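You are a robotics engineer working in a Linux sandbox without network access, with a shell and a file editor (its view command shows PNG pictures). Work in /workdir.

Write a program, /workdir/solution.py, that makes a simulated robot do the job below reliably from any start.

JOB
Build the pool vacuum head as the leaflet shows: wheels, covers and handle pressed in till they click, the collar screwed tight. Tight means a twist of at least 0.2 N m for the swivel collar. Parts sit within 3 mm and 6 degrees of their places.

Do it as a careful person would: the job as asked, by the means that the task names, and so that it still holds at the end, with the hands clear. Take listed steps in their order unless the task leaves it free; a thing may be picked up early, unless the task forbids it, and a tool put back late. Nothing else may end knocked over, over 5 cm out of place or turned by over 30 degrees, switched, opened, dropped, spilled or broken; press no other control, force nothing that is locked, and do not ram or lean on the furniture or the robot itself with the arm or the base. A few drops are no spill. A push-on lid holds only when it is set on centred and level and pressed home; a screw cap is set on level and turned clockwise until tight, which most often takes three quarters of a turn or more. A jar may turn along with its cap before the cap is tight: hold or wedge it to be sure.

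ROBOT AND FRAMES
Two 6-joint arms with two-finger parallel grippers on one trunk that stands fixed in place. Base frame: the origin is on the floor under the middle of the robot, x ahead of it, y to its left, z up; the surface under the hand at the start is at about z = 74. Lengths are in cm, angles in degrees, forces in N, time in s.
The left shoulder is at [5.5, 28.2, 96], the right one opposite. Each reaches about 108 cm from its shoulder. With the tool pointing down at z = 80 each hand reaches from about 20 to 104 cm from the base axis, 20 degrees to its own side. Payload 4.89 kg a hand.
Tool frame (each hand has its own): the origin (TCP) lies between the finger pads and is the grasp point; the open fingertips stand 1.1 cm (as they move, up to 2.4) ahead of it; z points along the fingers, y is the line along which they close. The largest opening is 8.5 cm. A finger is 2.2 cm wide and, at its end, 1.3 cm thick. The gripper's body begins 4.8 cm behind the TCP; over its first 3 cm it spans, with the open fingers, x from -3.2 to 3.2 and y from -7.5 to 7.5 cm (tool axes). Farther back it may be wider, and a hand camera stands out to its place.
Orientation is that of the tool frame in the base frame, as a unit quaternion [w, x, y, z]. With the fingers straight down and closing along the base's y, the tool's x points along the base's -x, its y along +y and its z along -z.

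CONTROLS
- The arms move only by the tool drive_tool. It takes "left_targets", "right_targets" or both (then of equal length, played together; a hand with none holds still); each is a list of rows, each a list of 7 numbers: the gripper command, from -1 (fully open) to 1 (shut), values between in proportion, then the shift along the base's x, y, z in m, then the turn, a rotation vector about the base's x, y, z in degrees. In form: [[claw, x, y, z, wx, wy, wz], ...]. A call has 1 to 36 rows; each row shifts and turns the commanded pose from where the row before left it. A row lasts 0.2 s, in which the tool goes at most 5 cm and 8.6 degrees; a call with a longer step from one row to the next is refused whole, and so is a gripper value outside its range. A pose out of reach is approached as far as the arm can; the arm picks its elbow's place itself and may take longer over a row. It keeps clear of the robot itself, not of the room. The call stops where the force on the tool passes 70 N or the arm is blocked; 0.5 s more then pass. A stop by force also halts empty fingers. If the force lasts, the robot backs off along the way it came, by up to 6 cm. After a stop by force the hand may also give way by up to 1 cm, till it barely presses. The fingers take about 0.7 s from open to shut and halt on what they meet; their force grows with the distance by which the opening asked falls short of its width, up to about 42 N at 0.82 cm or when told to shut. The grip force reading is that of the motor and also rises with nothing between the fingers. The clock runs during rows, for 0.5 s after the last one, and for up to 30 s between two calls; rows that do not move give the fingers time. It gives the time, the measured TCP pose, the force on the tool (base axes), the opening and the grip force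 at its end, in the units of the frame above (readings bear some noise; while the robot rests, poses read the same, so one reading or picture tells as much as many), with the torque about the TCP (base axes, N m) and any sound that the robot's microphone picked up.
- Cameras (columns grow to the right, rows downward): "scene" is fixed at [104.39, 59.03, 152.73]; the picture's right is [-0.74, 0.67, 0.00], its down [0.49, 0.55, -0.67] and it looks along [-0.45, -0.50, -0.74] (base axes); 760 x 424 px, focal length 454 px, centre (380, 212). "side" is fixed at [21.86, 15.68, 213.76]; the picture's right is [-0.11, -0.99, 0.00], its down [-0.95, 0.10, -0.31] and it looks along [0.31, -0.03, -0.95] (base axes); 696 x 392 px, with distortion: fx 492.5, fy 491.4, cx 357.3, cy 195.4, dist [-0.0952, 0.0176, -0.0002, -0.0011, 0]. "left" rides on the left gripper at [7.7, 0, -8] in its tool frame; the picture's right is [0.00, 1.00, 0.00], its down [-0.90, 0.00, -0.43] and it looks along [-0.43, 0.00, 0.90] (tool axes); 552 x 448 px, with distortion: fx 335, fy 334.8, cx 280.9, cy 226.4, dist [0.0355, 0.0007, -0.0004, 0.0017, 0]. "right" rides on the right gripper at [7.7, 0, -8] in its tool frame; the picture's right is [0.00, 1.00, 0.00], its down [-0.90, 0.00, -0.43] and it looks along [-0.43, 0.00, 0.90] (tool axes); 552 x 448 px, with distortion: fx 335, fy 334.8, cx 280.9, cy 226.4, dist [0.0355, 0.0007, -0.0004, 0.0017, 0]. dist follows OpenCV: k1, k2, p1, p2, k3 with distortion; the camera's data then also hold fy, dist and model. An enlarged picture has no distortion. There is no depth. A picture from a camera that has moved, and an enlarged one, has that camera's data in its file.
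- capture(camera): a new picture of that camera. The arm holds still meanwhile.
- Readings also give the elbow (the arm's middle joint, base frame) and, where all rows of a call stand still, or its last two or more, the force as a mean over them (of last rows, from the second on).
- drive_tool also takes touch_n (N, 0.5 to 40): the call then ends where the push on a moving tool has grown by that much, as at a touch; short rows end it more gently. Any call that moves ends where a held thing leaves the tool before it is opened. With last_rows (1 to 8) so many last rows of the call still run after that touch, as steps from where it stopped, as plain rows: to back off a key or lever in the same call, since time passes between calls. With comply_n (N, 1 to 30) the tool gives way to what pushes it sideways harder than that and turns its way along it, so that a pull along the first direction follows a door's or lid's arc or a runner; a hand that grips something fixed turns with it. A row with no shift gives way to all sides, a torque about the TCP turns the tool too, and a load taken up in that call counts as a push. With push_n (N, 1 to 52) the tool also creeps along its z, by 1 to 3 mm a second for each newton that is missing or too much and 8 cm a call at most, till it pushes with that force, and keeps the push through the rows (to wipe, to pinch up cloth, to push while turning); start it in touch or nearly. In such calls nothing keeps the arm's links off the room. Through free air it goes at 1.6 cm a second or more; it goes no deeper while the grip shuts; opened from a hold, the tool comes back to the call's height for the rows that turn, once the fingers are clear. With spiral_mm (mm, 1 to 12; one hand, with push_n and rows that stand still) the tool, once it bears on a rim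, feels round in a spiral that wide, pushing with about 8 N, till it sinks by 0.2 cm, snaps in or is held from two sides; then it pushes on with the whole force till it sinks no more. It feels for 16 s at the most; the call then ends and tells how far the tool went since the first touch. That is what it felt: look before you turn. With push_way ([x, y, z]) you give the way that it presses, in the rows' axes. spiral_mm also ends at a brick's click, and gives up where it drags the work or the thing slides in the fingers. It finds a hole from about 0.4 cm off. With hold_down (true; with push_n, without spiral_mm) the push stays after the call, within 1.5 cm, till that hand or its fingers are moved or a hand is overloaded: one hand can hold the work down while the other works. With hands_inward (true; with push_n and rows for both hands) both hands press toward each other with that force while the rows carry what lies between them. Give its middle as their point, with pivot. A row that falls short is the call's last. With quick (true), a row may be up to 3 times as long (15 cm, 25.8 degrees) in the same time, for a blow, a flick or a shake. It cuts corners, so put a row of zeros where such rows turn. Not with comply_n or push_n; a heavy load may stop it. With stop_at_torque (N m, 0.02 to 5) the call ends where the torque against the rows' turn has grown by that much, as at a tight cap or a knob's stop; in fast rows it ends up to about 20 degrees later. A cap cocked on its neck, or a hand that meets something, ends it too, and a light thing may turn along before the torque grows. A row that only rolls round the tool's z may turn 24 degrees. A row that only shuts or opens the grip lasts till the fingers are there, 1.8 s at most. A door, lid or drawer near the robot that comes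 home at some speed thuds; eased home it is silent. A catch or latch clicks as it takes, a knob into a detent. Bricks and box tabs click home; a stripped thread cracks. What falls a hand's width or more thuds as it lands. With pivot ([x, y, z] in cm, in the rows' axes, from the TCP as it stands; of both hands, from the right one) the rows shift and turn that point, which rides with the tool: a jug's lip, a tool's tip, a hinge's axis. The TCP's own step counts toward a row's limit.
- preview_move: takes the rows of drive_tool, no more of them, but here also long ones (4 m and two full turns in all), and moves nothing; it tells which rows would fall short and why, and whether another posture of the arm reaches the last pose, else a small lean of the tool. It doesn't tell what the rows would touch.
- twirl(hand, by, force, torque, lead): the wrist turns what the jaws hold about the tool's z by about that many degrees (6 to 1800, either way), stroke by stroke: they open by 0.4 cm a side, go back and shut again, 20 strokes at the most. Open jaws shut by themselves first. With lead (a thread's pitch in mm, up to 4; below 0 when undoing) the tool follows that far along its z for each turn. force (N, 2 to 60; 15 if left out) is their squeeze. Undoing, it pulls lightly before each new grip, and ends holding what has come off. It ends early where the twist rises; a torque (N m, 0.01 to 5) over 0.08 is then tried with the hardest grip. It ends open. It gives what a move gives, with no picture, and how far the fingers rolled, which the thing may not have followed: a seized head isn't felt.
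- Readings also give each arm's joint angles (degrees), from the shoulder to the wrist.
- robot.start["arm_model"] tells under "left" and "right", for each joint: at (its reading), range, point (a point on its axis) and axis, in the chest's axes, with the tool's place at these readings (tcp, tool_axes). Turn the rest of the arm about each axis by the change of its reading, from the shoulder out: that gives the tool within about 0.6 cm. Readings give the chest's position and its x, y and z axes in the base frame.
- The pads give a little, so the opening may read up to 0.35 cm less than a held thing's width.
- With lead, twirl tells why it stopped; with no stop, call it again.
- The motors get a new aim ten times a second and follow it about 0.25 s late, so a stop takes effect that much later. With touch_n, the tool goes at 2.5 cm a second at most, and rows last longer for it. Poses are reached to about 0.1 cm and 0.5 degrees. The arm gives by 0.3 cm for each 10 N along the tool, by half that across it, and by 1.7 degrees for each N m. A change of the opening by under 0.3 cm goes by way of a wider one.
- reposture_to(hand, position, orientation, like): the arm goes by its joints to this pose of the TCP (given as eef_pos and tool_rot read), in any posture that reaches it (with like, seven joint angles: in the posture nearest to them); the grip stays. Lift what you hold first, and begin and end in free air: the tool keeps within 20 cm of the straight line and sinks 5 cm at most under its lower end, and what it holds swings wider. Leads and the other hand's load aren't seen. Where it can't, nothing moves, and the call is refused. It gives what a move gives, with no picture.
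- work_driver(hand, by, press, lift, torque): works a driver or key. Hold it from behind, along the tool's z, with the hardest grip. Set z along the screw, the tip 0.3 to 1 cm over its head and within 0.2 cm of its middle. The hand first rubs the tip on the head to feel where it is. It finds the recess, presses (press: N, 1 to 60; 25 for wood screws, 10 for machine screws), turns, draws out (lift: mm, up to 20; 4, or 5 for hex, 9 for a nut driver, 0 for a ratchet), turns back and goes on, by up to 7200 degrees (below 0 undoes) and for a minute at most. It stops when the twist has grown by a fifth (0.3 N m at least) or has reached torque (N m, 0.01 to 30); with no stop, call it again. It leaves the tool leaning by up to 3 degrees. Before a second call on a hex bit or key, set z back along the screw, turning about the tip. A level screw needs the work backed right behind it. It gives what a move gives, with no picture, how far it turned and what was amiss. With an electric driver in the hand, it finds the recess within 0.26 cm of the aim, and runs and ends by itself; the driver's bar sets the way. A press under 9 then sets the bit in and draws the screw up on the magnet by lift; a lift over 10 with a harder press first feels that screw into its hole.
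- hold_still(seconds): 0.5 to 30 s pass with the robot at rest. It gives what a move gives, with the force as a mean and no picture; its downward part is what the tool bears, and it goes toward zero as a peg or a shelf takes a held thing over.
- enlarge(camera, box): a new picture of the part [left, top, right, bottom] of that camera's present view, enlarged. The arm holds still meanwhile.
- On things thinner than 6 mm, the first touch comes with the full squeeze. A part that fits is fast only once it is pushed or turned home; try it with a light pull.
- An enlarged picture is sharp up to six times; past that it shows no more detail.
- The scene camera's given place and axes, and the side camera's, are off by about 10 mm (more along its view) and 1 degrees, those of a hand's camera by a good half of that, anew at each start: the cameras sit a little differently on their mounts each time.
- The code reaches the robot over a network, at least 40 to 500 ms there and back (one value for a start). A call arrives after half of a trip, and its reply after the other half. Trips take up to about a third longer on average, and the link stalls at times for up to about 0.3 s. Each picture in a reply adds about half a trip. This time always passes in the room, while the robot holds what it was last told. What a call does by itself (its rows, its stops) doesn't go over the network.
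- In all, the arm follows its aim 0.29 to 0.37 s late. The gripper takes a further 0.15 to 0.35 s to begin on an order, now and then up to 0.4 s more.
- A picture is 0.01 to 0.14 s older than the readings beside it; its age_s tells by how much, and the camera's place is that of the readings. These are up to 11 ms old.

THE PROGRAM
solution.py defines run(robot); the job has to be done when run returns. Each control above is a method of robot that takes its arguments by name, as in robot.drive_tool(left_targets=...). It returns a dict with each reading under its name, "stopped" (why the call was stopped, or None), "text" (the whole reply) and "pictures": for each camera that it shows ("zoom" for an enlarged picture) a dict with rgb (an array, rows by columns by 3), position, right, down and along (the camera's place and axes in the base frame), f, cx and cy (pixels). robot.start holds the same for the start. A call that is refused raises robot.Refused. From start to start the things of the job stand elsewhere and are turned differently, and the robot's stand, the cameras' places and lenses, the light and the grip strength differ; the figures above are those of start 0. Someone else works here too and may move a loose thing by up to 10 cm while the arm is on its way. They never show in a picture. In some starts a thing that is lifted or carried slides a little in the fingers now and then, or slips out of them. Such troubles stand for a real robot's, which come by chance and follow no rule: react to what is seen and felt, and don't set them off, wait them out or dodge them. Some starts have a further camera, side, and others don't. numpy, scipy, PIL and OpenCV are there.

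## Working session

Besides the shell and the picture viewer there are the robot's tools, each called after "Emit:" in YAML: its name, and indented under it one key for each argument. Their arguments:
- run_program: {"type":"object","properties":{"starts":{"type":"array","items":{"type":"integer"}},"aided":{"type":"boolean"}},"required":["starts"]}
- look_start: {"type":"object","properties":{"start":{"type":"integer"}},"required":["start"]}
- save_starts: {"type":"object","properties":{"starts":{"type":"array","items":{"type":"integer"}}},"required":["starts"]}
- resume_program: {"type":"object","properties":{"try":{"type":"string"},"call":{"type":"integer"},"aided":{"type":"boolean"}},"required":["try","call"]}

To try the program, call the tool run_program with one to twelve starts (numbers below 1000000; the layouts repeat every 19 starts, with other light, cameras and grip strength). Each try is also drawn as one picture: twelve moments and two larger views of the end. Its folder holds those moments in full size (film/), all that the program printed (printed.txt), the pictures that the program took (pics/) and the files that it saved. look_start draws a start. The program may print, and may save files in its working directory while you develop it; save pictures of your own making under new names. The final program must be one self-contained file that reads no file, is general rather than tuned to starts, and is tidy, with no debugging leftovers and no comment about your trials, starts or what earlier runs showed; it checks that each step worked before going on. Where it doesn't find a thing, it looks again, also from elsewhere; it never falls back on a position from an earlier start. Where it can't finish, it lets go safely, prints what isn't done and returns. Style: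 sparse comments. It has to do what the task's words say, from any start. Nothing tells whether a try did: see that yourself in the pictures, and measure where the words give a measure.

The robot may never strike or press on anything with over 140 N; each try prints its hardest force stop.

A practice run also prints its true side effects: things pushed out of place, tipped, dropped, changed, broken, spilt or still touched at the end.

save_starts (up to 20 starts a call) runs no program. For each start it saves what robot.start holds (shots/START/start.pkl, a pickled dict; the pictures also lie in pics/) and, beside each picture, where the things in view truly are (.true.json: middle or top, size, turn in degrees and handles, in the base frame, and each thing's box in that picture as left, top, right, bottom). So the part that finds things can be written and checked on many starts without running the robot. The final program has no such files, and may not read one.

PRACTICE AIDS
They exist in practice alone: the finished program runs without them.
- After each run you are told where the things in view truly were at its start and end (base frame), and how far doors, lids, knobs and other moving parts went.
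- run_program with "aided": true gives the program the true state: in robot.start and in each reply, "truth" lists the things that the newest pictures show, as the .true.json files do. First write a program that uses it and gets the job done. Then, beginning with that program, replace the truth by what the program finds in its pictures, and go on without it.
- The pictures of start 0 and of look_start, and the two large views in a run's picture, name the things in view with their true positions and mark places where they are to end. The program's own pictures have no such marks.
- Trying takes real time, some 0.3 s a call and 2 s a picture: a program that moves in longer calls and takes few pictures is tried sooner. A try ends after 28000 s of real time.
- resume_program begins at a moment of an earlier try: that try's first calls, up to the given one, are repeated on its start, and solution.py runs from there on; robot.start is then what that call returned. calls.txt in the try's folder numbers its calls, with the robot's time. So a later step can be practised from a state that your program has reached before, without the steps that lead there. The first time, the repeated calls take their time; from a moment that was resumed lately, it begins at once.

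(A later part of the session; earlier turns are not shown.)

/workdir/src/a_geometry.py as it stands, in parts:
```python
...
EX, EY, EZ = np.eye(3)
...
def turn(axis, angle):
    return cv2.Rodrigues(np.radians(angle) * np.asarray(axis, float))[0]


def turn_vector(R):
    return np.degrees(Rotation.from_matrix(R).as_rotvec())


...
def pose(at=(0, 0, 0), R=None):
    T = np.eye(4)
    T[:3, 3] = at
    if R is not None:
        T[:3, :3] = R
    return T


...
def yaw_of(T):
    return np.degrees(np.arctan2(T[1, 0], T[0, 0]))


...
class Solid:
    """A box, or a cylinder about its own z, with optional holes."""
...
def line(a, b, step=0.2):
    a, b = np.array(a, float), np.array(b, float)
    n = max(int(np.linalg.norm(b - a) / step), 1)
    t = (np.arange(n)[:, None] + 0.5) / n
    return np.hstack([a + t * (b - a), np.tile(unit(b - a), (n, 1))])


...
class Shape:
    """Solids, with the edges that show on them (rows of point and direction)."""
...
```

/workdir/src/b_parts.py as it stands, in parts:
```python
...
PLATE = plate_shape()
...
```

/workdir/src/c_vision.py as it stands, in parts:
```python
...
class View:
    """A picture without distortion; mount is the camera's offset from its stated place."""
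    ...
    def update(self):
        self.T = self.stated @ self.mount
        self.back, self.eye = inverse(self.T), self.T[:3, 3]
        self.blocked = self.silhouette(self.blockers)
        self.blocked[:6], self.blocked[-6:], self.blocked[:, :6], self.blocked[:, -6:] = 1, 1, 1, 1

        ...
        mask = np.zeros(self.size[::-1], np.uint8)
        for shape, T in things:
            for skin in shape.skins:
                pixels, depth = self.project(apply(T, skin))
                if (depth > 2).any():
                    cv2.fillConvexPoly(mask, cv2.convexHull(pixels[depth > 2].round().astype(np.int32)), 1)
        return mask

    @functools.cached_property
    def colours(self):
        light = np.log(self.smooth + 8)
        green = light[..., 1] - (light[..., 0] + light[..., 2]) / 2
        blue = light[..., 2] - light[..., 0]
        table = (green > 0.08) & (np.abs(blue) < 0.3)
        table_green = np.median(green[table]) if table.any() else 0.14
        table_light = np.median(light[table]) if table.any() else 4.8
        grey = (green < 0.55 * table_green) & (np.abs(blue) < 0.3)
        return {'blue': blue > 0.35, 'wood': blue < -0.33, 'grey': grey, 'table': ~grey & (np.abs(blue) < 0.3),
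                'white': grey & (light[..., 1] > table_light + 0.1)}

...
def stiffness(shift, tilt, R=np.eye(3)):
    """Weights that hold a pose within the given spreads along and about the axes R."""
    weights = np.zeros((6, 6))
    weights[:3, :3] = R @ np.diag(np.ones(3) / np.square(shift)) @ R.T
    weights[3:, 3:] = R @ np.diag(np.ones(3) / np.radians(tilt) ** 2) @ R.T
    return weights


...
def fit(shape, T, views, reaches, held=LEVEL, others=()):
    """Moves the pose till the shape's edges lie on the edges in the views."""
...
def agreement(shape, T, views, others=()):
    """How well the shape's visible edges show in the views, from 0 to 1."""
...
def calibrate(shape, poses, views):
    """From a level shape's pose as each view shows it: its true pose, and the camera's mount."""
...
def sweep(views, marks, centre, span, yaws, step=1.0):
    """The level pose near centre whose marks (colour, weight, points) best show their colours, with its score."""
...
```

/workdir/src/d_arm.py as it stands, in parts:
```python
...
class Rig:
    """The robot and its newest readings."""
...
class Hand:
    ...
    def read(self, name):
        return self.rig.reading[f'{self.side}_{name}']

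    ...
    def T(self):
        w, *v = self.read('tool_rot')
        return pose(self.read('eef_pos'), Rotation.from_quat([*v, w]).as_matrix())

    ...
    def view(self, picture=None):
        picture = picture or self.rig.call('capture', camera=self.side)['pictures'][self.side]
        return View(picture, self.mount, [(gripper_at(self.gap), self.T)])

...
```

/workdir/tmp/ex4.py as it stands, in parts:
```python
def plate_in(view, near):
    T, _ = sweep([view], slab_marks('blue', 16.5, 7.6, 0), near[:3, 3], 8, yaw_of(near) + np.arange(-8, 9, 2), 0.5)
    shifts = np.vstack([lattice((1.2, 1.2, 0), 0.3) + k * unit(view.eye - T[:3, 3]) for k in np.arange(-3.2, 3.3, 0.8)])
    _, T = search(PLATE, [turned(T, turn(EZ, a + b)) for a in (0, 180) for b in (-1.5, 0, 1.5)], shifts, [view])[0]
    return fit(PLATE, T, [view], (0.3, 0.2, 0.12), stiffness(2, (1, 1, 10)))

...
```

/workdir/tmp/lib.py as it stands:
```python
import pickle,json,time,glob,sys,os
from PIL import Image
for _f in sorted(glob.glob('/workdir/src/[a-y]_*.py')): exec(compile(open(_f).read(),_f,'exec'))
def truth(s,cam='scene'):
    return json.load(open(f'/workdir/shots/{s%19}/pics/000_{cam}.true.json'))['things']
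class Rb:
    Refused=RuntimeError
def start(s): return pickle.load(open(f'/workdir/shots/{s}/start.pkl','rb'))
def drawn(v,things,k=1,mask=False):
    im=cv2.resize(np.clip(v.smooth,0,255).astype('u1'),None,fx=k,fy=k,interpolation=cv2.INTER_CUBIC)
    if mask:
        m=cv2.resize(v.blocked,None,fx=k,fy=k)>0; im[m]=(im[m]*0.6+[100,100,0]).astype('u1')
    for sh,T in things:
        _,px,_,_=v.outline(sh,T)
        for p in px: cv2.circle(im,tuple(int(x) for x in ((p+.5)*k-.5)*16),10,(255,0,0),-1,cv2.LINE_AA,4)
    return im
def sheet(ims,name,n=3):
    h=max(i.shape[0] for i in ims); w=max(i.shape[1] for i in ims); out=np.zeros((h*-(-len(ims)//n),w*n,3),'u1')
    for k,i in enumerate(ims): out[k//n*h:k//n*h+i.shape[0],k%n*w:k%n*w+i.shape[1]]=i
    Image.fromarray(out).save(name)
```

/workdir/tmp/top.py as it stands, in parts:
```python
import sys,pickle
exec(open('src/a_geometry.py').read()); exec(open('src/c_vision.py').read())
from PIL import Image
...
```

Emit:
run_program:
  starts: [5,6,18,2]
  aided: true

```text
start 5: the program ran to its end; ended at 61 s after 37 calls; force stops 0; side effects: none; picture: runs/007_start5/film.png
truly, at the start (base frame, cm): vacuum plate middle [66.3, -21.8, 75.8], turned -90.0 degrees; steel weight middle [60.3, -58.0, 74.9], turned 24.0 degrees; steel weight middle [85.7, -27.1, 74.9], turned -164.0 degrees; steel weight middle [55.7, -24.7, 74.9], turned -110.0 degrees; steel weight middle [61.5, -45.0, 74.9], turned 131.0 degrees; hose swivel middle [97.0, -23.6, 76.0], turned 69.0 degrees; vacuum wheel middle [74.3, 20.9, 76.0], turned 15.0 degrees; vacuum wheel middle [79.0, -3.9, 76.0], turned 12.0 degrees; vacuum wheel middle [58.9, 2.6, 76.0], turned -20.0 degrees; vacuum wheel middle [90.2,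 -4.6, 76.0], turned -53.0 degrees; weight cover middle [90.7, -36.2, 75.1], turned 170.0 degrees; weight cover middle [83.4, -57.9, 75.1], turned -2.0 degrees; swivel collar middle [82.2, -19.1, 74.9], turned -136.0 degrees; pole handle middle [81.3, -33.5, 79.9], turned -129.0 degrees; parts holder middle [73.8, 6.0, 74.6], turned -90.0 degrees
truly, at the end (base frame, cm): vacuum plate middle [66.3, -21.8, 75.8], turned -90.0 degrees; steel weight middle [60.3, -58.0, 74.9], turned 24.0 degrees; steel weight middle [85.7, -27.1, 74.9], turned -164.0 degrees; steel weight middle [55.7, -24.7, 74.9], turned -110.0 degrees; steel weight middle [61.5, -45.0, 74.9], turned 131.0 degrees; hose swivel middle [97.0, -23.6, 76.0], turned 69.0 degrees; vacuum wheel middle [74.3, 20.9, 76.0], turned 15.0 degrees; vacuum wheel middle [79.0, -3.9, 76.0], turned 12.0 degrees; vacuum wheel middle [58.9, 2.6, 76.0], turned -20.0 degrees; vacuum wheel middle [90.2, -4.6, 76.0], turned -53.0 degrees; weight cover middle [90.7, -36.2, 75.1], turned 170.0 degrees; weight cover middle [83.4, -57.9, 75.1], turned -2.0 degrees; swivel collar middle [82.2, -19.1, 74.9], turned -136.0 degrees; pole handle middle [81.3, -33.5, 79.9], turned -129.0 degrees
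left [ 66.259 -21.717  75.492] -89.88 [-0.09  0.32  1.67] [ 0.65  0.87 -0.29] [0.74, 0.78, 0.67, 0.72]
right [ 66.325 -21.791  75.452] -89.93 [-0.32  0.41  0.38] [-0.07  0.17 -0.14] [0.71, 0.71, 0.64, 0.72]
calls 38 cpu 6 wall 71 08:11:28

start 6: the program ran to its end; ended at 62 s after 37 calls; force stops 0; side effects: none; picture: runs/007_start6/film.png
truly, at the start (base frame, cm): vacuum plate middle [75.7, -6.7, 75.8], turned -91.0 degrees; steel weight middle [69.7, -34.0, 74.9], turned -50.0 degrees; steel weight middle [93.6, -23.5, 74.9], turned 11.0 degrees; steel weight middle [63.5, -41.5, 74.9], turned 41.0 degrees; steel weight middle [100.9, -35.7, 74.9], turned 134.0 degrees; hose swivel middle [91.7, 5.8, 76.0], turned 153.0 degrees; vacuum wheel middle [62.5, 10.7, 76.0], turned 0.0 degrees; vacuum wheel middle [91.5, 30.9, 75.5], turned 91.0 degrees; vacuum wheel middle [71.8, 34.5, 76.0], turned -178.0 degrees; vacuum wheel middle [75.6, 13.5, 76.0], turned -77.0 degrees; weight cover middle [81.0, -31.9, 75.1], turned 135.0 degrees; weight cover middle [90.4, -33.0, 75.1], turned -178.0 degrees; swivel collar middle [89.9, -3.0, 74.9], turned -90.0 degrees; pole handle middle [77.4, 33.7, 79.9], turned 65.0 degrees; parts holder middle [78.7, 21.0, 74.6], turned -90.0 degrees
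truly, at the end (base frame, cm): vacuum plate middle [75.7, -6.7, 75.8], turned -91.0 degrees; steel weight middle [69.7, -34.0, 74.9], turned -50.0 degrees; steel weight middle [93.6, -23.5, 74.9], turned 11.0 degrees; steel weight middle [63.5, -41.5, 74.9], turned 41.0 degrees; steel weight middle [100.9, -35.7, 74.9], turned 134.0 degrees; hose swivel middle [91.7, 5.8, 76.0], turned 153.0 degrees; vacuum wheel middle [62.5, 10.7, 76.0], turned 0.0 degrees; vacuum wheel middle [91.5, 30.9, 75.5], turned 91.0 degrees; vacuum wheel middle [71.8, 34.5, 76.0], turned -178.0 degrees; vacuum wheel middle [75.6, 13.5, 76.0], turned -77.0 degrees; weight cover middle [81.0, -31.9, 75.1], turned 135.0 degrees; weight cover middle [90.4, -33.0, 75.1], turned -178.0 degrees; swivel collar middle [89.9, -3.0, 74.9], turned -90.0 degrees; pole handle middle [77.4, 33.7, 79.9], turned 65.0 degrees
left [75.777 -6.673 75.371] -91.4 [0.57 0.25 0.19] [0.13 0.64 0.08] [0.75, 0.76, 0.67, 0.78]
right [75.758 -6.767 75.407] -91.51 [-0.23  0.19  0.08] [0.38 0.21 0.68] [0.77, 0.79, 0.62, 0.77]
calls 38 cpu 6 wall 72 08:11:28

start 18: the program ran to its end; ended at 71 s after 37 calls; force stops 0; side effects: none; picture: runs/007_start18/film.png
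truly, at the start (base frame, cm): vacuum plate middle [76.3, -4.3, 75.8], turned 93.0 degrees; steel weight middle [70.4, -27.6, 74.9], turned 14.0 degrees; steel weight middle [84.4, -26.2, 74.9], turned 38.0 degrees; steel weight middle [76.9, -30.0, 74.9], turned 160.0 degrees; steel weight middle [72.8, -37.1, 74.9], turned 87.0 degrees; hose swivel middle [98.9, 14.9, 76.0], turned 45.0 degrees; vacuum wheel middle [72.9, 14.3, 76.0], turned 168.0 degrees; vacuum wheel middle [106.7, 28.3, 76.0], turned -177.0 degrees; vacuum wheel middle [85.9, 40.6, 76.0], turned -23.0 degrees; vacuum wheel middle [75.5, 34.8, 76.0], turned 109.0 degrees; weight cover middle [91.5, -9.9, 75.1], turned -116.0 degrees; weight cover middle [92.8, -26.3, 75.1], turned 131.0 degrees; swivel collar middle [95.3, -0.4, 74.9], turned -3.0 degrees; pole handle middle [90.3, 16.5, 79.9], turned -18.0 degrees; parts holder middle [83.8, 26.0, 74.6], turned -90.0 degrees
truly, at the end (base frame, cm): vacuum plate middle [76.3, -4.3, 75.8], turned 93.0 degrees; steel weight middle [70.4, -27.6, 74.9], turned 14.0 degrees; steel weight middle [84.4, -26.2, 74.9], turned 38.0 degrees; steel weight middle [76.9, -30.0, 74.9], turned 160.0 degrees; steel weight middle [72.8, -37.1, 74.9], turned 87.0 degrees; hose swivel middle [98.9, 14.9, 76.0], turned 45.0 degrees; vacuum wheel middle [72.9, 14.3, 76.0], turned 168.0 degrees; vacuum wheel middle [106.7, 28.3, 76.0], turned -177.0 degrees; vacuum wheel middle [85.9, 40.6, 76.0], turned -23.0 degrees; vacuum wheel middle [75.5, 34.8, 76.0], turned 109.0 degrees; weight cover middle [91.5, -9.9, 75.1], turned -116.0 degrees; weight cover middle [92.8, -26.3, 75.1], turned 131.0 degrees; swivel collar middle [95.3, -0.4, 74.9], turned -3.0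 degrees; pole handle middle [90.3, 16.5, 79.9], turned -18.0 degrees
left [76.19  -4.207 75.436] 93.04 [-0.    0.21  0.26] [ 0.34 -0.27 -0.41] [0.73, 0.76, 0.64, 0.77]
right [76.26  -4.246 75.42 ] 92.87 [ 0.34 -0.22 -0.92] [-0.31  0.34 -0.05] [0.78, 0.79, 0.64, 0.78]
calls 38 cpu 6 wall 74 08:11:28

start 2: the program ran to its end; ended at 61 s after 37 calls; force stops 0; side effects: none; picture: runs/007_start2/film.png
truly, at the start (base frame, cm): vacuum plate middle [73.9, -3.1, 75.8], turned -92.0 degrees; steel weight middle [70.7, -42.5, 74.9], turned 121.0 degrees; steel weight middle [62.3, -25.4, 74.9], turned 28.0 degrees; steel weight middle [87.2, -46.9, 74.9], turned -138.0 degrees; steel weight middle [70.2, -23.5, 74.9], turned -178.0 degrees; hose swivel middle [93.7, 0.4, 76.0], turned 13.0 degrees; vacuum wheel middle [79.9, 37.1, 76.0], turned -107.0 degrees; vacuum wheel middle [60.1, 21.9, 76.0], turned -51.0 degrees; vacuum wheel middle [87.3, -6.5, 76.0], turned 93.0 degrees; vacuum wheel middle [95.5, 12.5, 76.0], turned 16.0 degrees; weight cover middle [80.1, -31.2, 75.1], turned -139.0 degrees; weight cover middle [68.6, -34.9, 75.1], turned 4.0 degrees; swivel collar middle [90.5, -33.7, 74.9], turned 108.0 degrees; pole handle middle [72.2, 32.6, 79.9], turned -124.0 degrees; parts holder middle [78.8, 21.0, 74.6], turned -90.0 degrees
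truly, at the end (base frame, cm): vacuum plate middle [73.9, -3.1, 75.8], turned -92.0 degrees; steel weight middle [70.7, -42.5, 74.9], turned 121.0 degrees; steel weight middle [62.3, -25.4, 74.9], turned 28.0 degrees; steel weight middle [87.2, -46.9, 74.9], turned -138.0 degrees; steel weight middle [70.2, -23.5, 74.9], turned -178.0 degrees; hose swivel middle [93.7, 0.4, 76.0], turned 13.0 degrees; vacuum wheel middle [79.9, 37.1, 76.0], turned -107.0 degrees; vacuum wheel middle [60.1, 21.9, 76.0], turned -51.0 degrees; vacuum wheel middle [87.3, -6.5, 76.0], turned 93.0 degrees; vacuum wheel middle [95.5, 12.5, 76.0], turned 16.0 degrees; weight cover middle [80.1, -31.2, 75.1], turned -139.0 degrees; weight cover middle [68.6, -34.9, 75.1], turned 4.0 degrees; swivel collar middle [90.5, -33.7, 74.9], turned 108.0 degrees; pole handle middle [72.2, 32.6, 79.9], turned -124.0 degrees
left [73.883 -3.252 75.4  ] -91.99 [ 0.12  0.56 -0.82] [-0.1   0.35  0.33] [0.78, 0.76, 0.67, 0.74]
right [73.884 -3.165 75.41 ] -91.97 [ 0.2   0.01 -0.34] [ 0.33  0.16 -0.21] [0.71, 0.7, 0.58, 0.72]
calls 38 cpu 6 wall 70 08:11:28
```

```bash
ls /workdir/runs
```

```text
002_start0
003_start3
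004_start0
005_start0
006_start0
007_start18
007_start2
007_start5
007_start6
```

```bash
cd /workdir; cat >> tmp/lib.py <<'EOF'
def load(run):
    log=pickle.load(open(f'/workdir/runs/{run}/log.pkl','rb')); rb=Rb(); rb.start=log[0][2]; rig=Rig(rb)
    H={s:Hand(rig,s) for s in('left','right')}; V={'left':[],'right':[]}
    for n,k,r in log[1:]:
        if 'left_eef_pos' in r: rig.reading=r
        if n=='capture': V[k['camera']].append(H[k['camera']].view(r['pictures'][k['camera']]))
    return log,rig,H,V
EOF
cat > tmp/t_cal.py <<'EOF'
exec(open('tmp/lib.py').read()); exec(open('tmp/ex4.py').read())
np.set_printoptions(suppress=True,linewidth=200)
for run in ('007_start5','007_start6','007_start18','007_start2'):
    log,rig,H,V=load(run)
    if run.endswith('5'):
        print([k for k in log[3][2]]); 
        for i in (2,3,4,5,6,7):
            r=log[i][2]; print(log[i][0],r.get('t'),r.get('left_eef_pos'),r.get('left_tool_rot'),[ (p['age_s'],p['position']) for p in r['pictures'].values()])
    tr=[x for x in log[0][2]['truth'] if 'plate' in x['name']][0] if isinstance(log[0][2]['truth'],list) else None
    print(run,tr)
    near=pose([*tr['centre'][:2],75.4],turn(EZ,tr['yaw']))
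    for s in V:
        vs=V[s][:4]; poses=[plate_in(v,near) for v in vs]; T=calibrate(PLATE,poses,vs)
        print(s,T[:3,3].round(3),H[s].mount[:3,3].round(2),turn_vector(H[s].mount[:3,:3]).round(2))
        for v in V[s]:
            v.update(); P=fit(PLATE,T,[v],(.2,.12,.08),stiffness(1,2)); print('   ',(P[:3,3]-T[:3,3]).round(3),turn_vector(P[:3,:3]@T[:3,:3].T).round(2),round(agreement(PLATE,P,[v]),2),round(np.linalg.norm(v.eye-T[:3,3])))
EOF
python3 tmp/t_cal.py
```

```text
['stopped', 'text', 'taken', 'truth', 'pictures']
drive_tool 6.3 [68.33, -18.15, 94.23] [0.0, 0.896, 0.443, 0.001] []
capture None None None [(0.03, array([ 72.93, -11.96, 102.27]))]
drive_tool 10.2 [57.4, -13.53, 95.02] [-0.196, 0.39, 0.895, 0.086] []
capture None None None [(0.031, array([ 54.88, -10.79, 105.49]))]
drive_tool 12.9 [58.3, -14.65, 91.63] [0.158, 0.393, 0.903, -0.069] []
capture None None None [(0.032, array([51.46, -7.24, 96.56]))]
007_start5 {'name': 'vacuum plate', 'centre': [66.3, -21.8, 75.8], 'size': [33.0, 15.2, 3.6], 'yaw': -90.0, 'tilt': 0, 'foot_top_z': [74.0, 77.6]}
left [ 66.263 -21.73   75.543] [-0.13  0.41  1.61] [ 0.77  0.95 -0.2 ]
    [0.    0.014 0.007] [-0.18  0.19 -0.01] 0.74 28
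    [ 0.017 -0.029 -0.094] [ 0.21 -0.3  -0.08] 0.76 32
    [-0.062  0.046  0.064] [ 0.06 -0.06 -0.04] 0.67 28
    [ 0.001  0.008 -0.025] [-0.05 -0.09  0.06] 0.72 29
    [-0.066  0.079 -0.13 ] [-0.28 -0.09 -0.15] 0.71 42
    [-0.055  0.035 -0.056] [-0.15  0.06  0.02] 0.83 40
    [-0.003  0.259  0.251] [0.28 0.01 0.  ] 0.45 53
    [-0.088  0.082 -0.143] [ 0.05  0.33 -0.25] 0.64 55
right [ 66.325 -21.791  75.452] [-0.32  0.41  0.38] [-0.07  0.17 -0.13]
    [-0.01  -0.03   0.015] [ 0.09  0.35 -0.05] 0.71 30
    [ 0.022 -0.027  0.004] [0.14 0.22 0.02] 0.72 30
    [ 0.022  0.002 -0.005] [ 0.04 -0.1   0.07] 0.65 30
    [-0.006  0.02  -0.049] [-0.12 -0.35 -0.05] 0.74 30
    [ 0.001  0.008 -0.146] [ 0.45 -0.44  0.13] 0.67 43
    [ 0.001  0.014 -0.123] [ 0.19 -0.43 -0.05] 0.81 41
    [ 0.037  0.041 -0.2  ] [-0.12 -0.25 -0.35] 0.6 50
    [-0.028  0.    -0.053] [ 0.15 -0.15  0.09] 0.63 53
007_start6 {'name': 'vacuum plate', 'centre': [75.7, -6.7, 75.8], 'size': [33.0, 15.2, 3.6], 'yaw': -91.0, 'tilt': 0, 'foot_top_z': [74.0, 77.6]}
left [75.778 -6.674 75.372] [0.56 0.26 0.19] [0.15 0.65 0.08]
    [-0.007 -0.003 -0.024] [-0.2   0.25  0.03] 0.75 30
    [ 0.005 -0.004 -0.07 ] [ 0.02 -0.3  -0.12] 0.75 33
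    [-0.008  0.02   0.018] [ 0.01  0.   -0.02] 0.68 29
    [ 0.    -0.007 -0.025] [-0.04 -0.24  0.05] 0.78 29
    [-0.05   0.013 -0.127] [-0.34 -0.07 -0.12] 0.72 44
    [-0.042  0.009 -0.118] [-0.31 -0.1   0.02] 0.81 42
    [-0.066  0.031  0.002] [ 0.09 -0.01  0.11] 0.51 54
    [-0.135  0.037 -0.033] [ 0.18  0.27 -0.25] 0.65 57
right [75.766 -6.792 75.597] [-0.61  0.18 -0.09] [ 0.14  0.93 -1.06]
    [-0.009  0.049  0.01 ] [0.6  0.6  0.02] 0.78 30
    [-0.005 -0.062  0.035] [ 0.93  0.21 -0.04] 0.48 31
    [-0.057  0.015  0.003] [-0.21 -0.22 -0.  ] 0.64 30
    [-0.002  0.007  0.023] [ 0.02 -0.05 -0.01] 0.77 30
    [ 0.029  0.134 -0.153] [0.77 0.28 0.21] 0.35 44
    [-0.079 -0.197  0.061] [ 0.02 -0.71  0.25] 0.32 41
    [-0.003  0.051  0.014] [ 0.09  0.1  -0.05] 0.06 54
    [ 0.063 -0.008  0.058] [0.03 1.19 0.72] 0.27 57
007_start18 {'name': 'vacuum plate', 'centre': [76.3, -4.3, 75.8], 'size': [33.0, 15.2, 3.6], 'yaw': 93.0, 'tilt': 0, 'foot_top_z': [74.0, 77.6]}
left [76.189 -4.203 75.437] [0.02 0.19 0.26] [ 0.3  -0.31 -0.43]
    [ 0.007 -0.002 -0.004] [-0.05  0.48  0.07] 0.72 30
    [ 0.016 -0.006 -0.071] [ 0.14 -0.42 -0.01] 0.76 32
    [-0.004  0.015  0.008] [-0.02 -0.   -0.05] 0.65 31
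    [ 0.007 -0.017 -0.023] [ 0.2  -0.47  0.08] 0.78 30
    [-0.022 -0.027 -0.043] [-0.22 -0.23 -0.09] 0.71 44
    [-0.029 -0.002 -0.075] [-0.25 -0.18  0.03] 0.77 41
    [-0.002  0.01   0.011] [ 0.11 -0.02  0.13] 0.55 54
    [-0.082 -0.011  0.011] [ 0.07  0.15 -0.13] 0.63 56
right [76.26  -4.246 75.42 ] [ 0.34 -0.22 -0.92] [-0.31  0.34 -0.05]
    [ 0.006 -0.002  0.019] [ 0.03  0.34 -0.03] 0.78 31
    [ 0.004 -0.007 -0.067] [-0.02 -0.18  0.07] 0.8 32
    [ 0.002 -0.021 -0.005] [0.09 0.04 0.11] 0.65 31
    [-0.002  0.005  0.009] [-0.01 -0.29 -0.06] 0.77 31
    [ 0.024 -0.048 -0.039] [ 0.3  -0.29  0.14] 0.72 45
    [0.032 0.034 0.016] [0.4  0.04 0.01] 0.8 41
    [ 0.112 -0.043  0.16 ] [-0.14  0.01  0.  ] 0.52 54
    [ 0.008 -0.085  0.058] [-0.28  0.09  0.03] 0.64 57
007_start2 {'name': 'vacuum plate', 'centre': [73.9, -3.1, 75.8], 'size': [33.0, 15.2, 3.6], 'yaw': -92.0, 'tilt': 0, 'foot_top_z': [74.0, 77.6]}
left [73.883 -3.251 75.4  ] [ 0.12  0.56 -0.83] [-0.1   0.35  0.33]
    [-0.001 -0.003 -0.005] [-0.17  0.31  0.05] 0.78 31
    [ 0.005  0.006 -0.074] [0.26 0.02 0.  ] 0.75 32
    [-0.003  0.022  0.009] [-0.05 -0.   -0.11] 0.67 32
    [ 0.018 -0.01  -0.067] [ 0.05 -0.66  0.07] 0.75 31
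    [-0.033  0.04  -0.034] [-0.34 -0.11 -0.12] 0.72 45
    [-0.059  0.068 -0.025] [-0.56 -0.18  0.  ] 0.83 42
    [-0.127  0.135 -0.041] [ 0.01  0.01 -0.02] 0.5 55
    [-0.2   -0.025 -0.003] [ 0.1   0.13 -0.18] 0.67 57
right [73.884 -3.168 75.411] [ 0.17 -0.02 -0.34] [ 0.28  0.23 -0.16]
    [ 0.017  0.004 -0.01 ] [ 0.05  0.67 -0.11] 0.71 30
    [-0.004  0.005 -0.088] [-0.21 -0.42  0.08] 0.7 31
    [-0.024  0.008  0.022] [0.07 0.   0.13] 0.59 30
    [-0.006 -0.001  0.01 ] [ 0.02 -0.31 -0.04] 0.73 30
    [ 0.035 -0.077 -0.129] [ 0.61 -0.54  0.2 ] 0.65 44
    [ 0.008  0.063 -0.001] [ 0.62 -0.19 -0.03] 0.79 41
    [ 0.14  -0.037  0.096] [-0.08 -0.23 -0.25] 0.48 54
    [ 0.039 -0.118  0.156] [-0.02  0.28  0.12] 0.59 56
```

```bash
cd /workdir; cat > tmp/t_cal2.py <<'EOF'
exec(open('tmp/lib.py').read()); exec(open('tmp/ex4.py').read())
np.set_printoptions(suppress=True,linewidth=200)
log,rig,H,V=load('007_start6')
tr=[x for x in log[0][2]['truth'] if 'plate' in x['name']][0]
near=pose([*tr['centre'][:2],75.4],turn(EZ,tr['yaw']))
vs=V['right'][:4]; poses=[plate_in(v,near) for v in vs]
for v,p in zip(vs,poses): print(p[:3,3],turn_vector(p[:3,:3]),agreement(PLATE,p,[v]))
sheet([drawn(v,[(PLATE,p)],2)[100:700,:1000] for v,p in zip(vs,poses)],'tmp/a.png',2)
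EOF
python3 tmp/t_cal2.py
```

```text
[75.65622598 -6.82468537 75.47630682] [  0.36466019   0.33649087 -91.02636849] 0.7764618214638531
[75.36103312 -9.91794516 71.64590096] [ -0.06701654  -0.20391874 -90.82254055] 0.1917034431538904
[75.65798413 -6.66732039 75.46025597] [  0.08669936  -0.81693703 -91.10752382] 0.6411578596697972
[75.83267071 -6.6737784  75.48875472] [ -0.49089887  -0.64185046 -91.05720301] 0.7575560993767639
```

View /workdir/tmp/a.png

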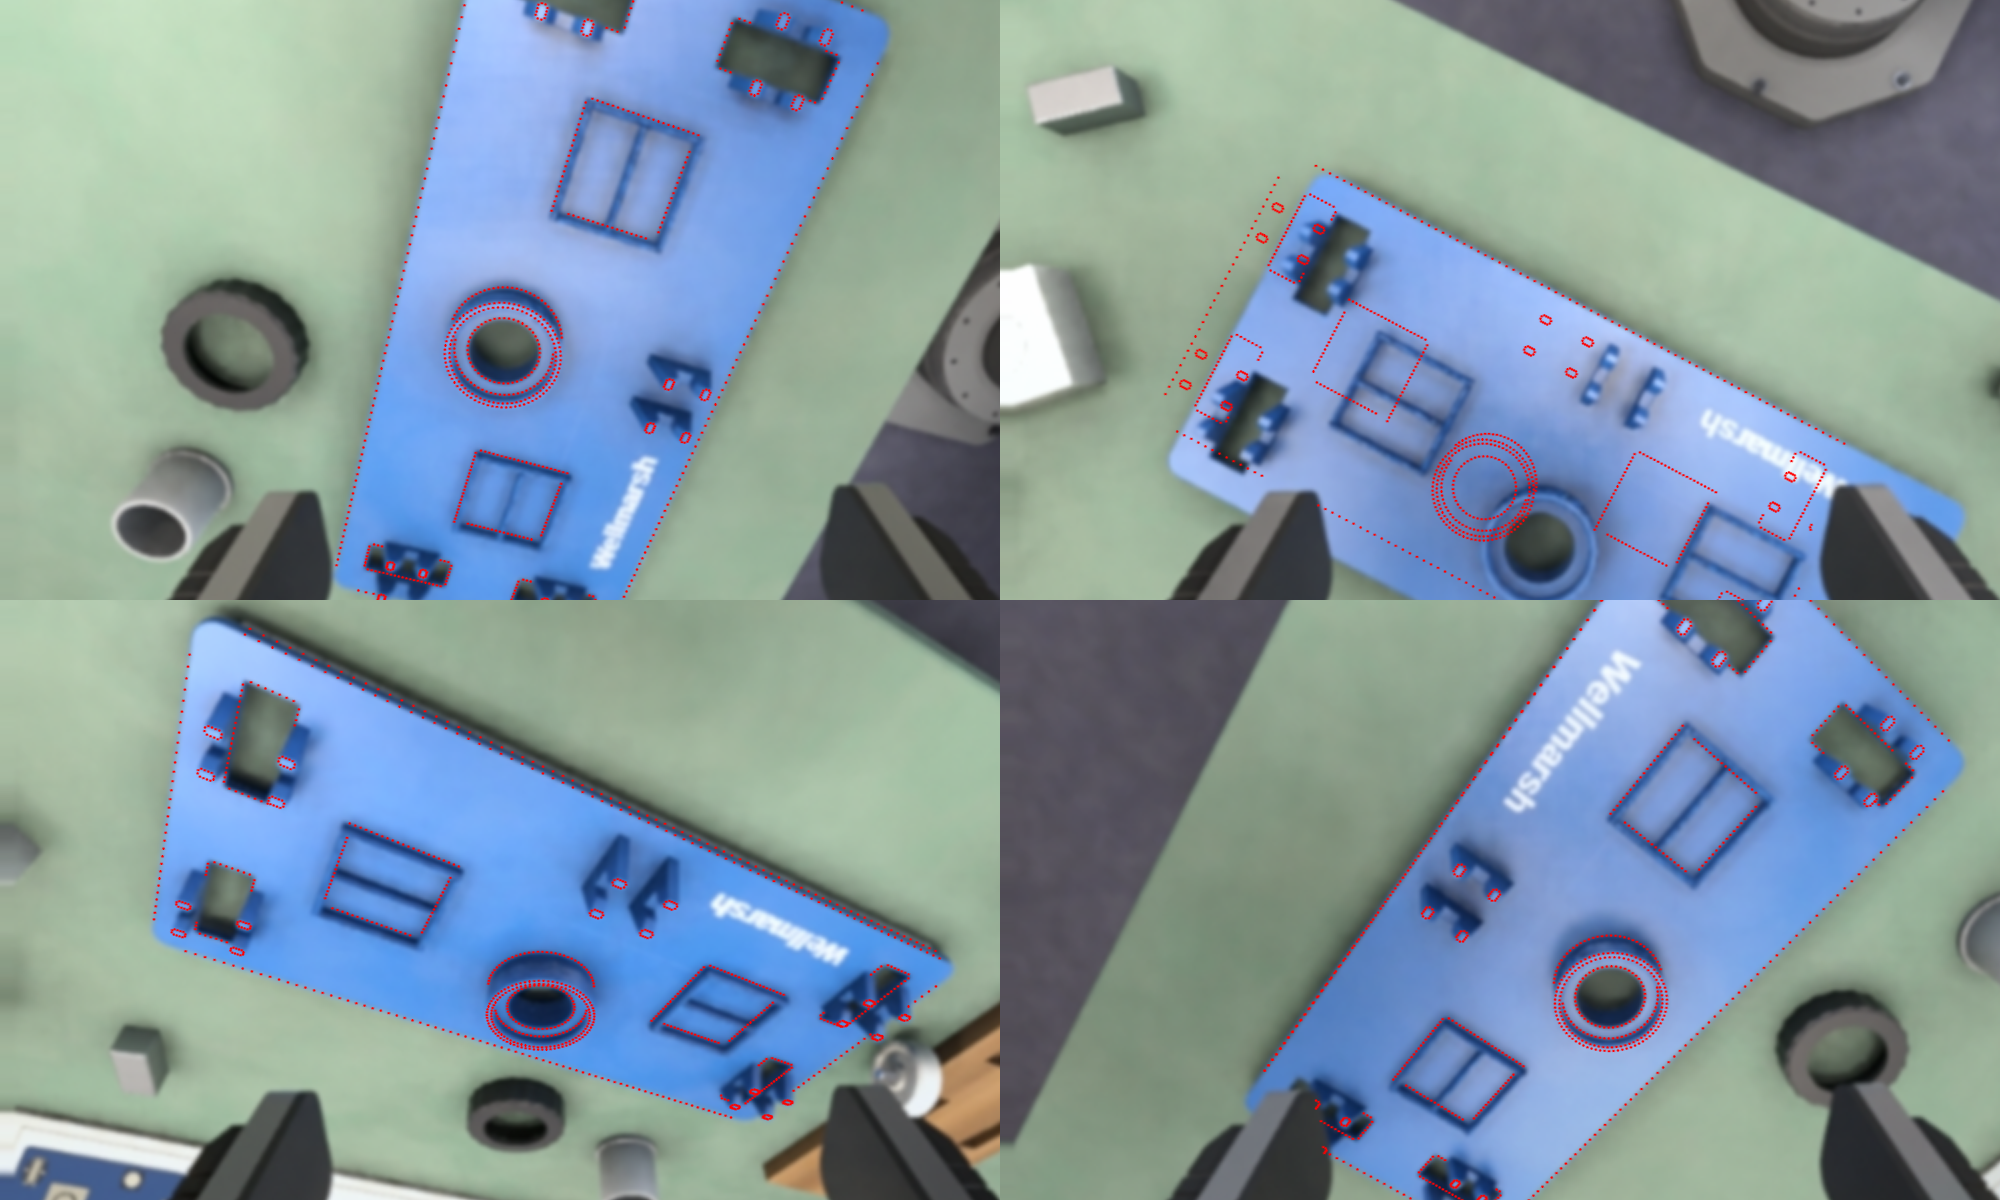

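```bash
cd /workdir; python3 - <<'EOF'
s=open('src/c_vision.py').read()
a=s.index("        light = np.log(self.smooth + 8)"); b=s.index("    @functools.cached_property\n    def edge_distances")
s=s[:a]+'''        """Masks of the colours, judged against the green of the table."""
        light = np.log(self.smooth + 8)
        green = light[..., 1] - (light[..., 0] + light[..., 2]) / 2
        sample = self.smooth[(green > 0.08) & (np.abs(light[..., 2] - light[..., 0]) < 0.3)][::7]
        table = np.median(sample, 0) + 8 if len(sample) else np.array([130.0, 150, 130])
        cool = (self.smooth[..., 2] + 8) * table[0] / table[2] - (self.smooth[..., 0] + 8)
        blue, wood = cool > 30, (cool < -20) & (cool < -0.25 * self.smooth[..., 0])
        grey = (green < 0.55 * np.log(table[1] / np.sqrt(table[0] * table[2]))) & ~blue & ~wood
        return {'blue': blue, 'wood': wood, 'grey': grey, 'table': ~(grey | blue | wood),
                'white': grey & (self.smooth[..., 1] > table[1]), 'dark': self.smooth[..., 1] < 0.6 * table[1]}

'''+s[b:]
open('src/c_vision.py','w').write(s)
EOF
cat >> tmp/lib.py <<'EOF'
def calibrated(run):
    fn=f'/workdir/tmp/cal_{run}.pkl'; log,rig,H,V=load(run)
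    if os.path.exists(fn): m,T=pickle.load(open(fn,'rb'))
    else:
        tr=[x for x in log[0][2]['truth'] if 'plate' in x['name']][0]; near=pose([*tr['centre'][:2],75.4],turn(EZ,tr['yaw']))
        for s in V: T=calibrate(PLATE,[plate_in(v,near) for v in V[s][:4]],V[s][:4])
        m={s:H[s].mount for s in H}; pickle.dump((m,T),open(fn,'wb'))
    for s in H:
        H[s].mount[:]=m[s]
        for v in V[s]: v.update()
    return log,rig,H,V,T
def painted(v):
    c=v.colours; im=np.zeros(v.smooth.shape,'u1')
    for k,col in dict(table=(0,90,0),blue=(0,0,255),wood=(160,90,0),grey=(130,130,130),white=(255,255,255)).items(): im[c[k]]=col
    im[c['dark']&c['grey']]=(70,0,70); return im
EOF
cat > tmp/t_ov.py <<'EOF'
exec(open('tmp/lib.py').read()); exec(open('tmp/ex4.py').read())
log,rig,H,V,T=calibrated('007_start6'); print(T[:3,3])
vs=[V['left'][5],V['left'][6],V['right'][5],V['right'][1]]
sheet([drawn(v,[]) for v in vs]+[painted(v) for v in vs],'tmp/a.png',4)
EOF
python3 tmp/t_ov.py
```

```text
[75.75826609 -6.76708928 75.40653303]
```

View /workdir/tmp/a.png

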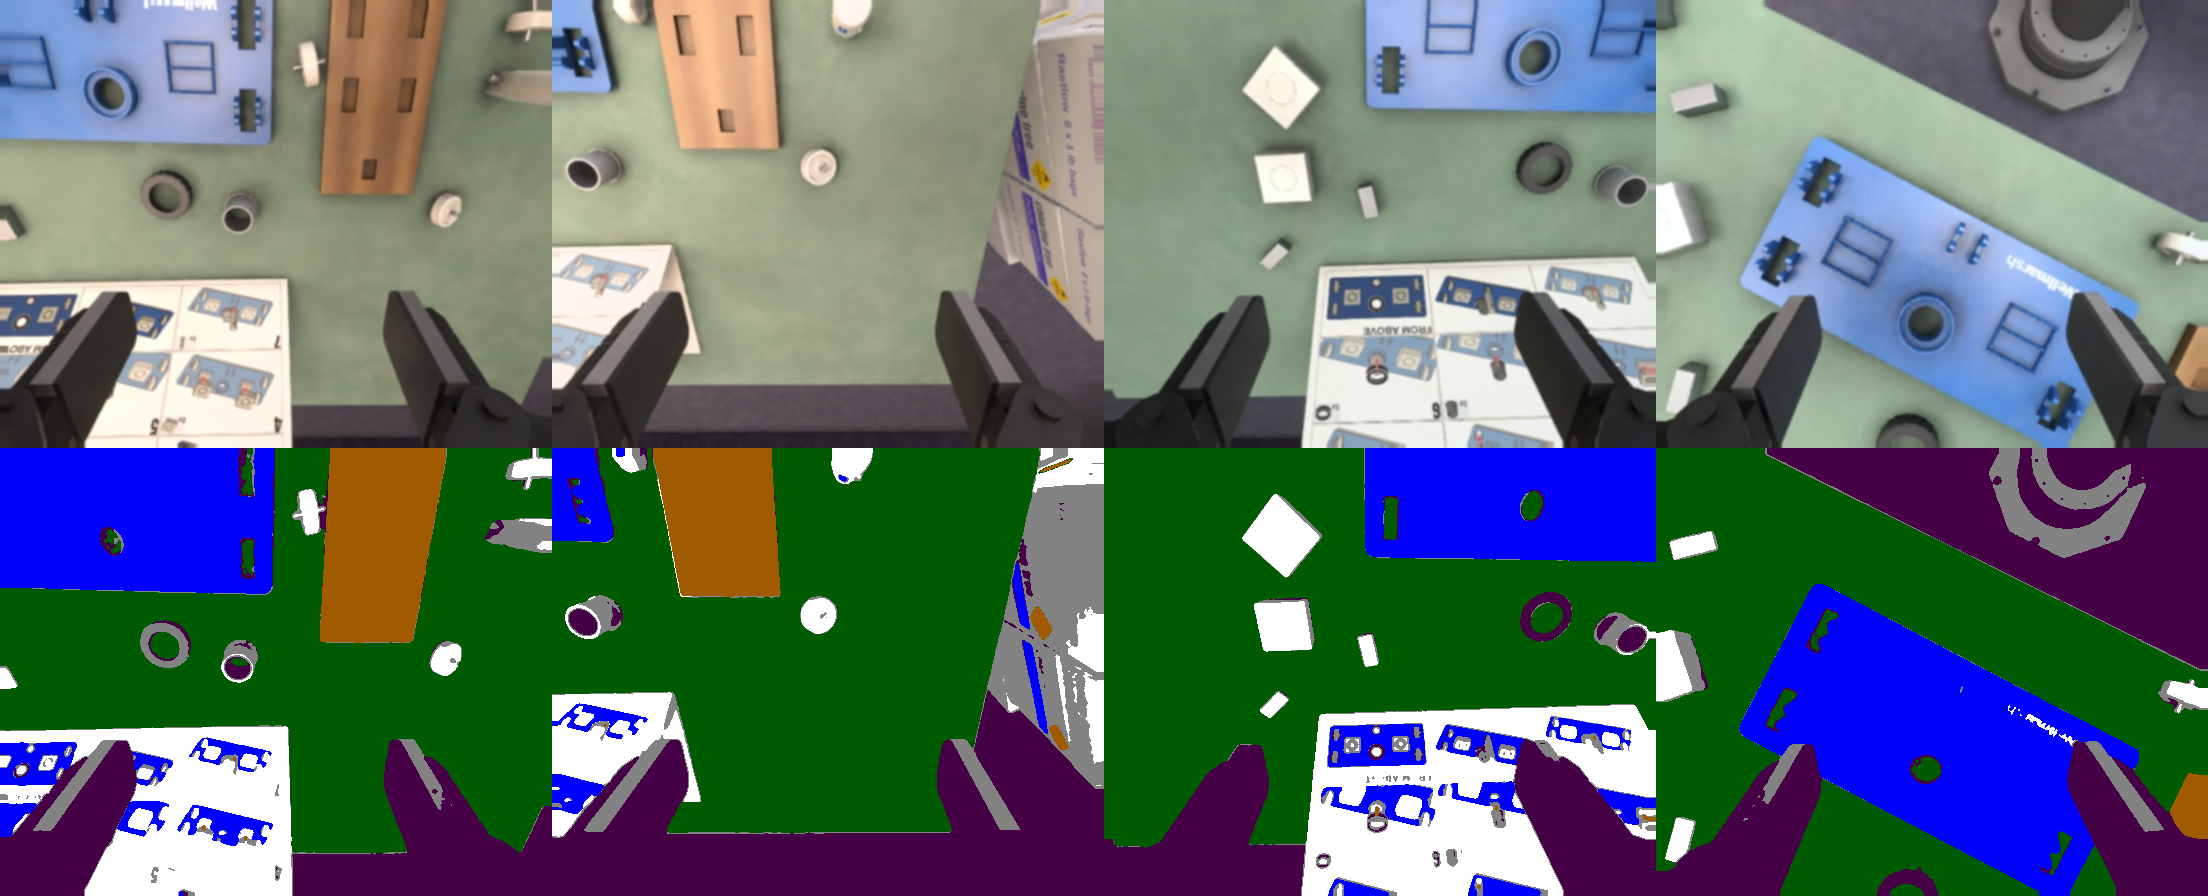

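```bash
cd /workdir; cat > tmp/t_lf.py <<'EOF'
exec(open('tmp/lib.py').read()); exec(open('tmp/ex4.py').read())
def leaf(w,lean,L,base):
    R=turn(EY,lean); board=Solid((0.15,w/2,L/2),R@[0.15,0,L/2],R); foot=Solid((base/2,w/2,0.1),(base/2,0,0.1))
    top=R@[0,0,L]; e=[line((0,-w/2,0.1),(0,w/2,0.1),.6),line(top+[0,-w/2,0],top+[0,w/2,0],.6),line((base,-w/2,.1),(base,w/2,.1),.6)]
    for s in(-w/2,w/2): e+=[line((0,s,0),top+[0,s,0],.6),line((0,s,.1),(base,s,.1),.6)]
    return Shape([board,foot],e,step=3)
def marks():
    g=lambda xs,ys,z: np.array([(x,y,z) for x in xs for y in ys],float)
    ys=np.arange(-19,20,3.8)
    sheet_=np.vstack([g([.55*z],ys,z) for z in (1,4,8)])
    around=np.vstack([g([-1.2,-2.5],ys,0)]+[g([.55*z],(-24,-22.5,22.5,24),z) for z in (1,4,8)])
    return [('white',1,sheet_),('table',-1,sheet_),('table',1,around)]
for run in ('007_start5','007_start6','007_start18','007_start2'):
    log,rig,H,V,T=calibrated(run); vs=V['left']+V['right']; t=time.time()
    L,sc=sweep(vs,marks(),np.array([T[0,3]+28,T[1,3],74]),40,range(-40,41,4)); print(run,L[:3,3]-T[:3,3],yaw_of(L),sc,time.time()-t)
    d=dict(w=42,lean=28,L=30,base=23); sc_=View(log[0][2]['pictures']['scene'],np.eye(4))
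    if run in('007_start6','007_start2'):
      for k,vals in (('w',np.arange(40,45,.7)),('lean',range(20,40,2)),('w',np.arange(40,45,.5)),('base',range(14,27,1))):
        r=[]
        for x in vals:
            sh=leaf(**{**d,k:x}); P=fit(sh,L,vs,(1,.5,.25)); r.append(agreement(sh,P,vs))
        d[k]=vals[int(np.argmax(r))]; print(k,d[k],np.round(r,2))
      sh=leaf(**d); P=fit(sh,L,vs,(1,.5,.25)); print(P[:3,3]-L[:3,3],yaw_of(P))
      if run=='007_start6': sheet([drawn(v,[(sh,P)]) for v in (V['left'][6],V['right'][6],sc_)],'tmp/a.png')
EOF
python3 tmp/t_lf.py
```

```text
007_start5 [35.          7.         -1.45093214] 0.0 1.4952905 0.6910505294799805
007_start6 [26.         -3.         -1.40653303] 0.0 1.5801843 0.8143784999847412
w 42.10000000000001 [0.62 0.64 0.68 0.75 0.67 0.62 0.62 0.54]
lean 30 [0.7  0.7  0.71 0.73 0.75 0.77 0.76 0.74 0.72 0.71]
w 42.0 [0.63 0.63 0.69 0.67 0.75 0.65 0.65 0.63 0.63 0.62]
base 20 [0.77 0.77 0.77 0.77 0.77 0.77 0.77 0.76 0.76 0.75 0.75 0.74 0.75]
[ 0.47200377  0.37247743 -0.00068664] 1.2903015441364816
007_start18 [35.         -3.         -1.42039651] -4.0 1.5387526 0.566547155380249
007_start2 [27.        -2.        -1.4117362] -4.0 1.524936 0.6212074756622314
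w 42.10000000000001 [0.52 0.54 0.56 0.64 0.61 0.61 0.6  0.6 ]
lean 30 [0.62 0.63 0.64 0.64 0.64 0.66 0.56 0.57 0.57 0.56]
w 42.5 [0.53 0.55 0.57 0.55 0.56 0.64 0.61 0.6  0.6  0.6 ]
base 19 [0.65 0.65 0.65 0.65 0.65 0.66 0.65 0.65 0.64 0.64 0.64 0.63 0.63]
[ 0.21325463 -0.54775128  0.00113221] -3.375337449006044
```

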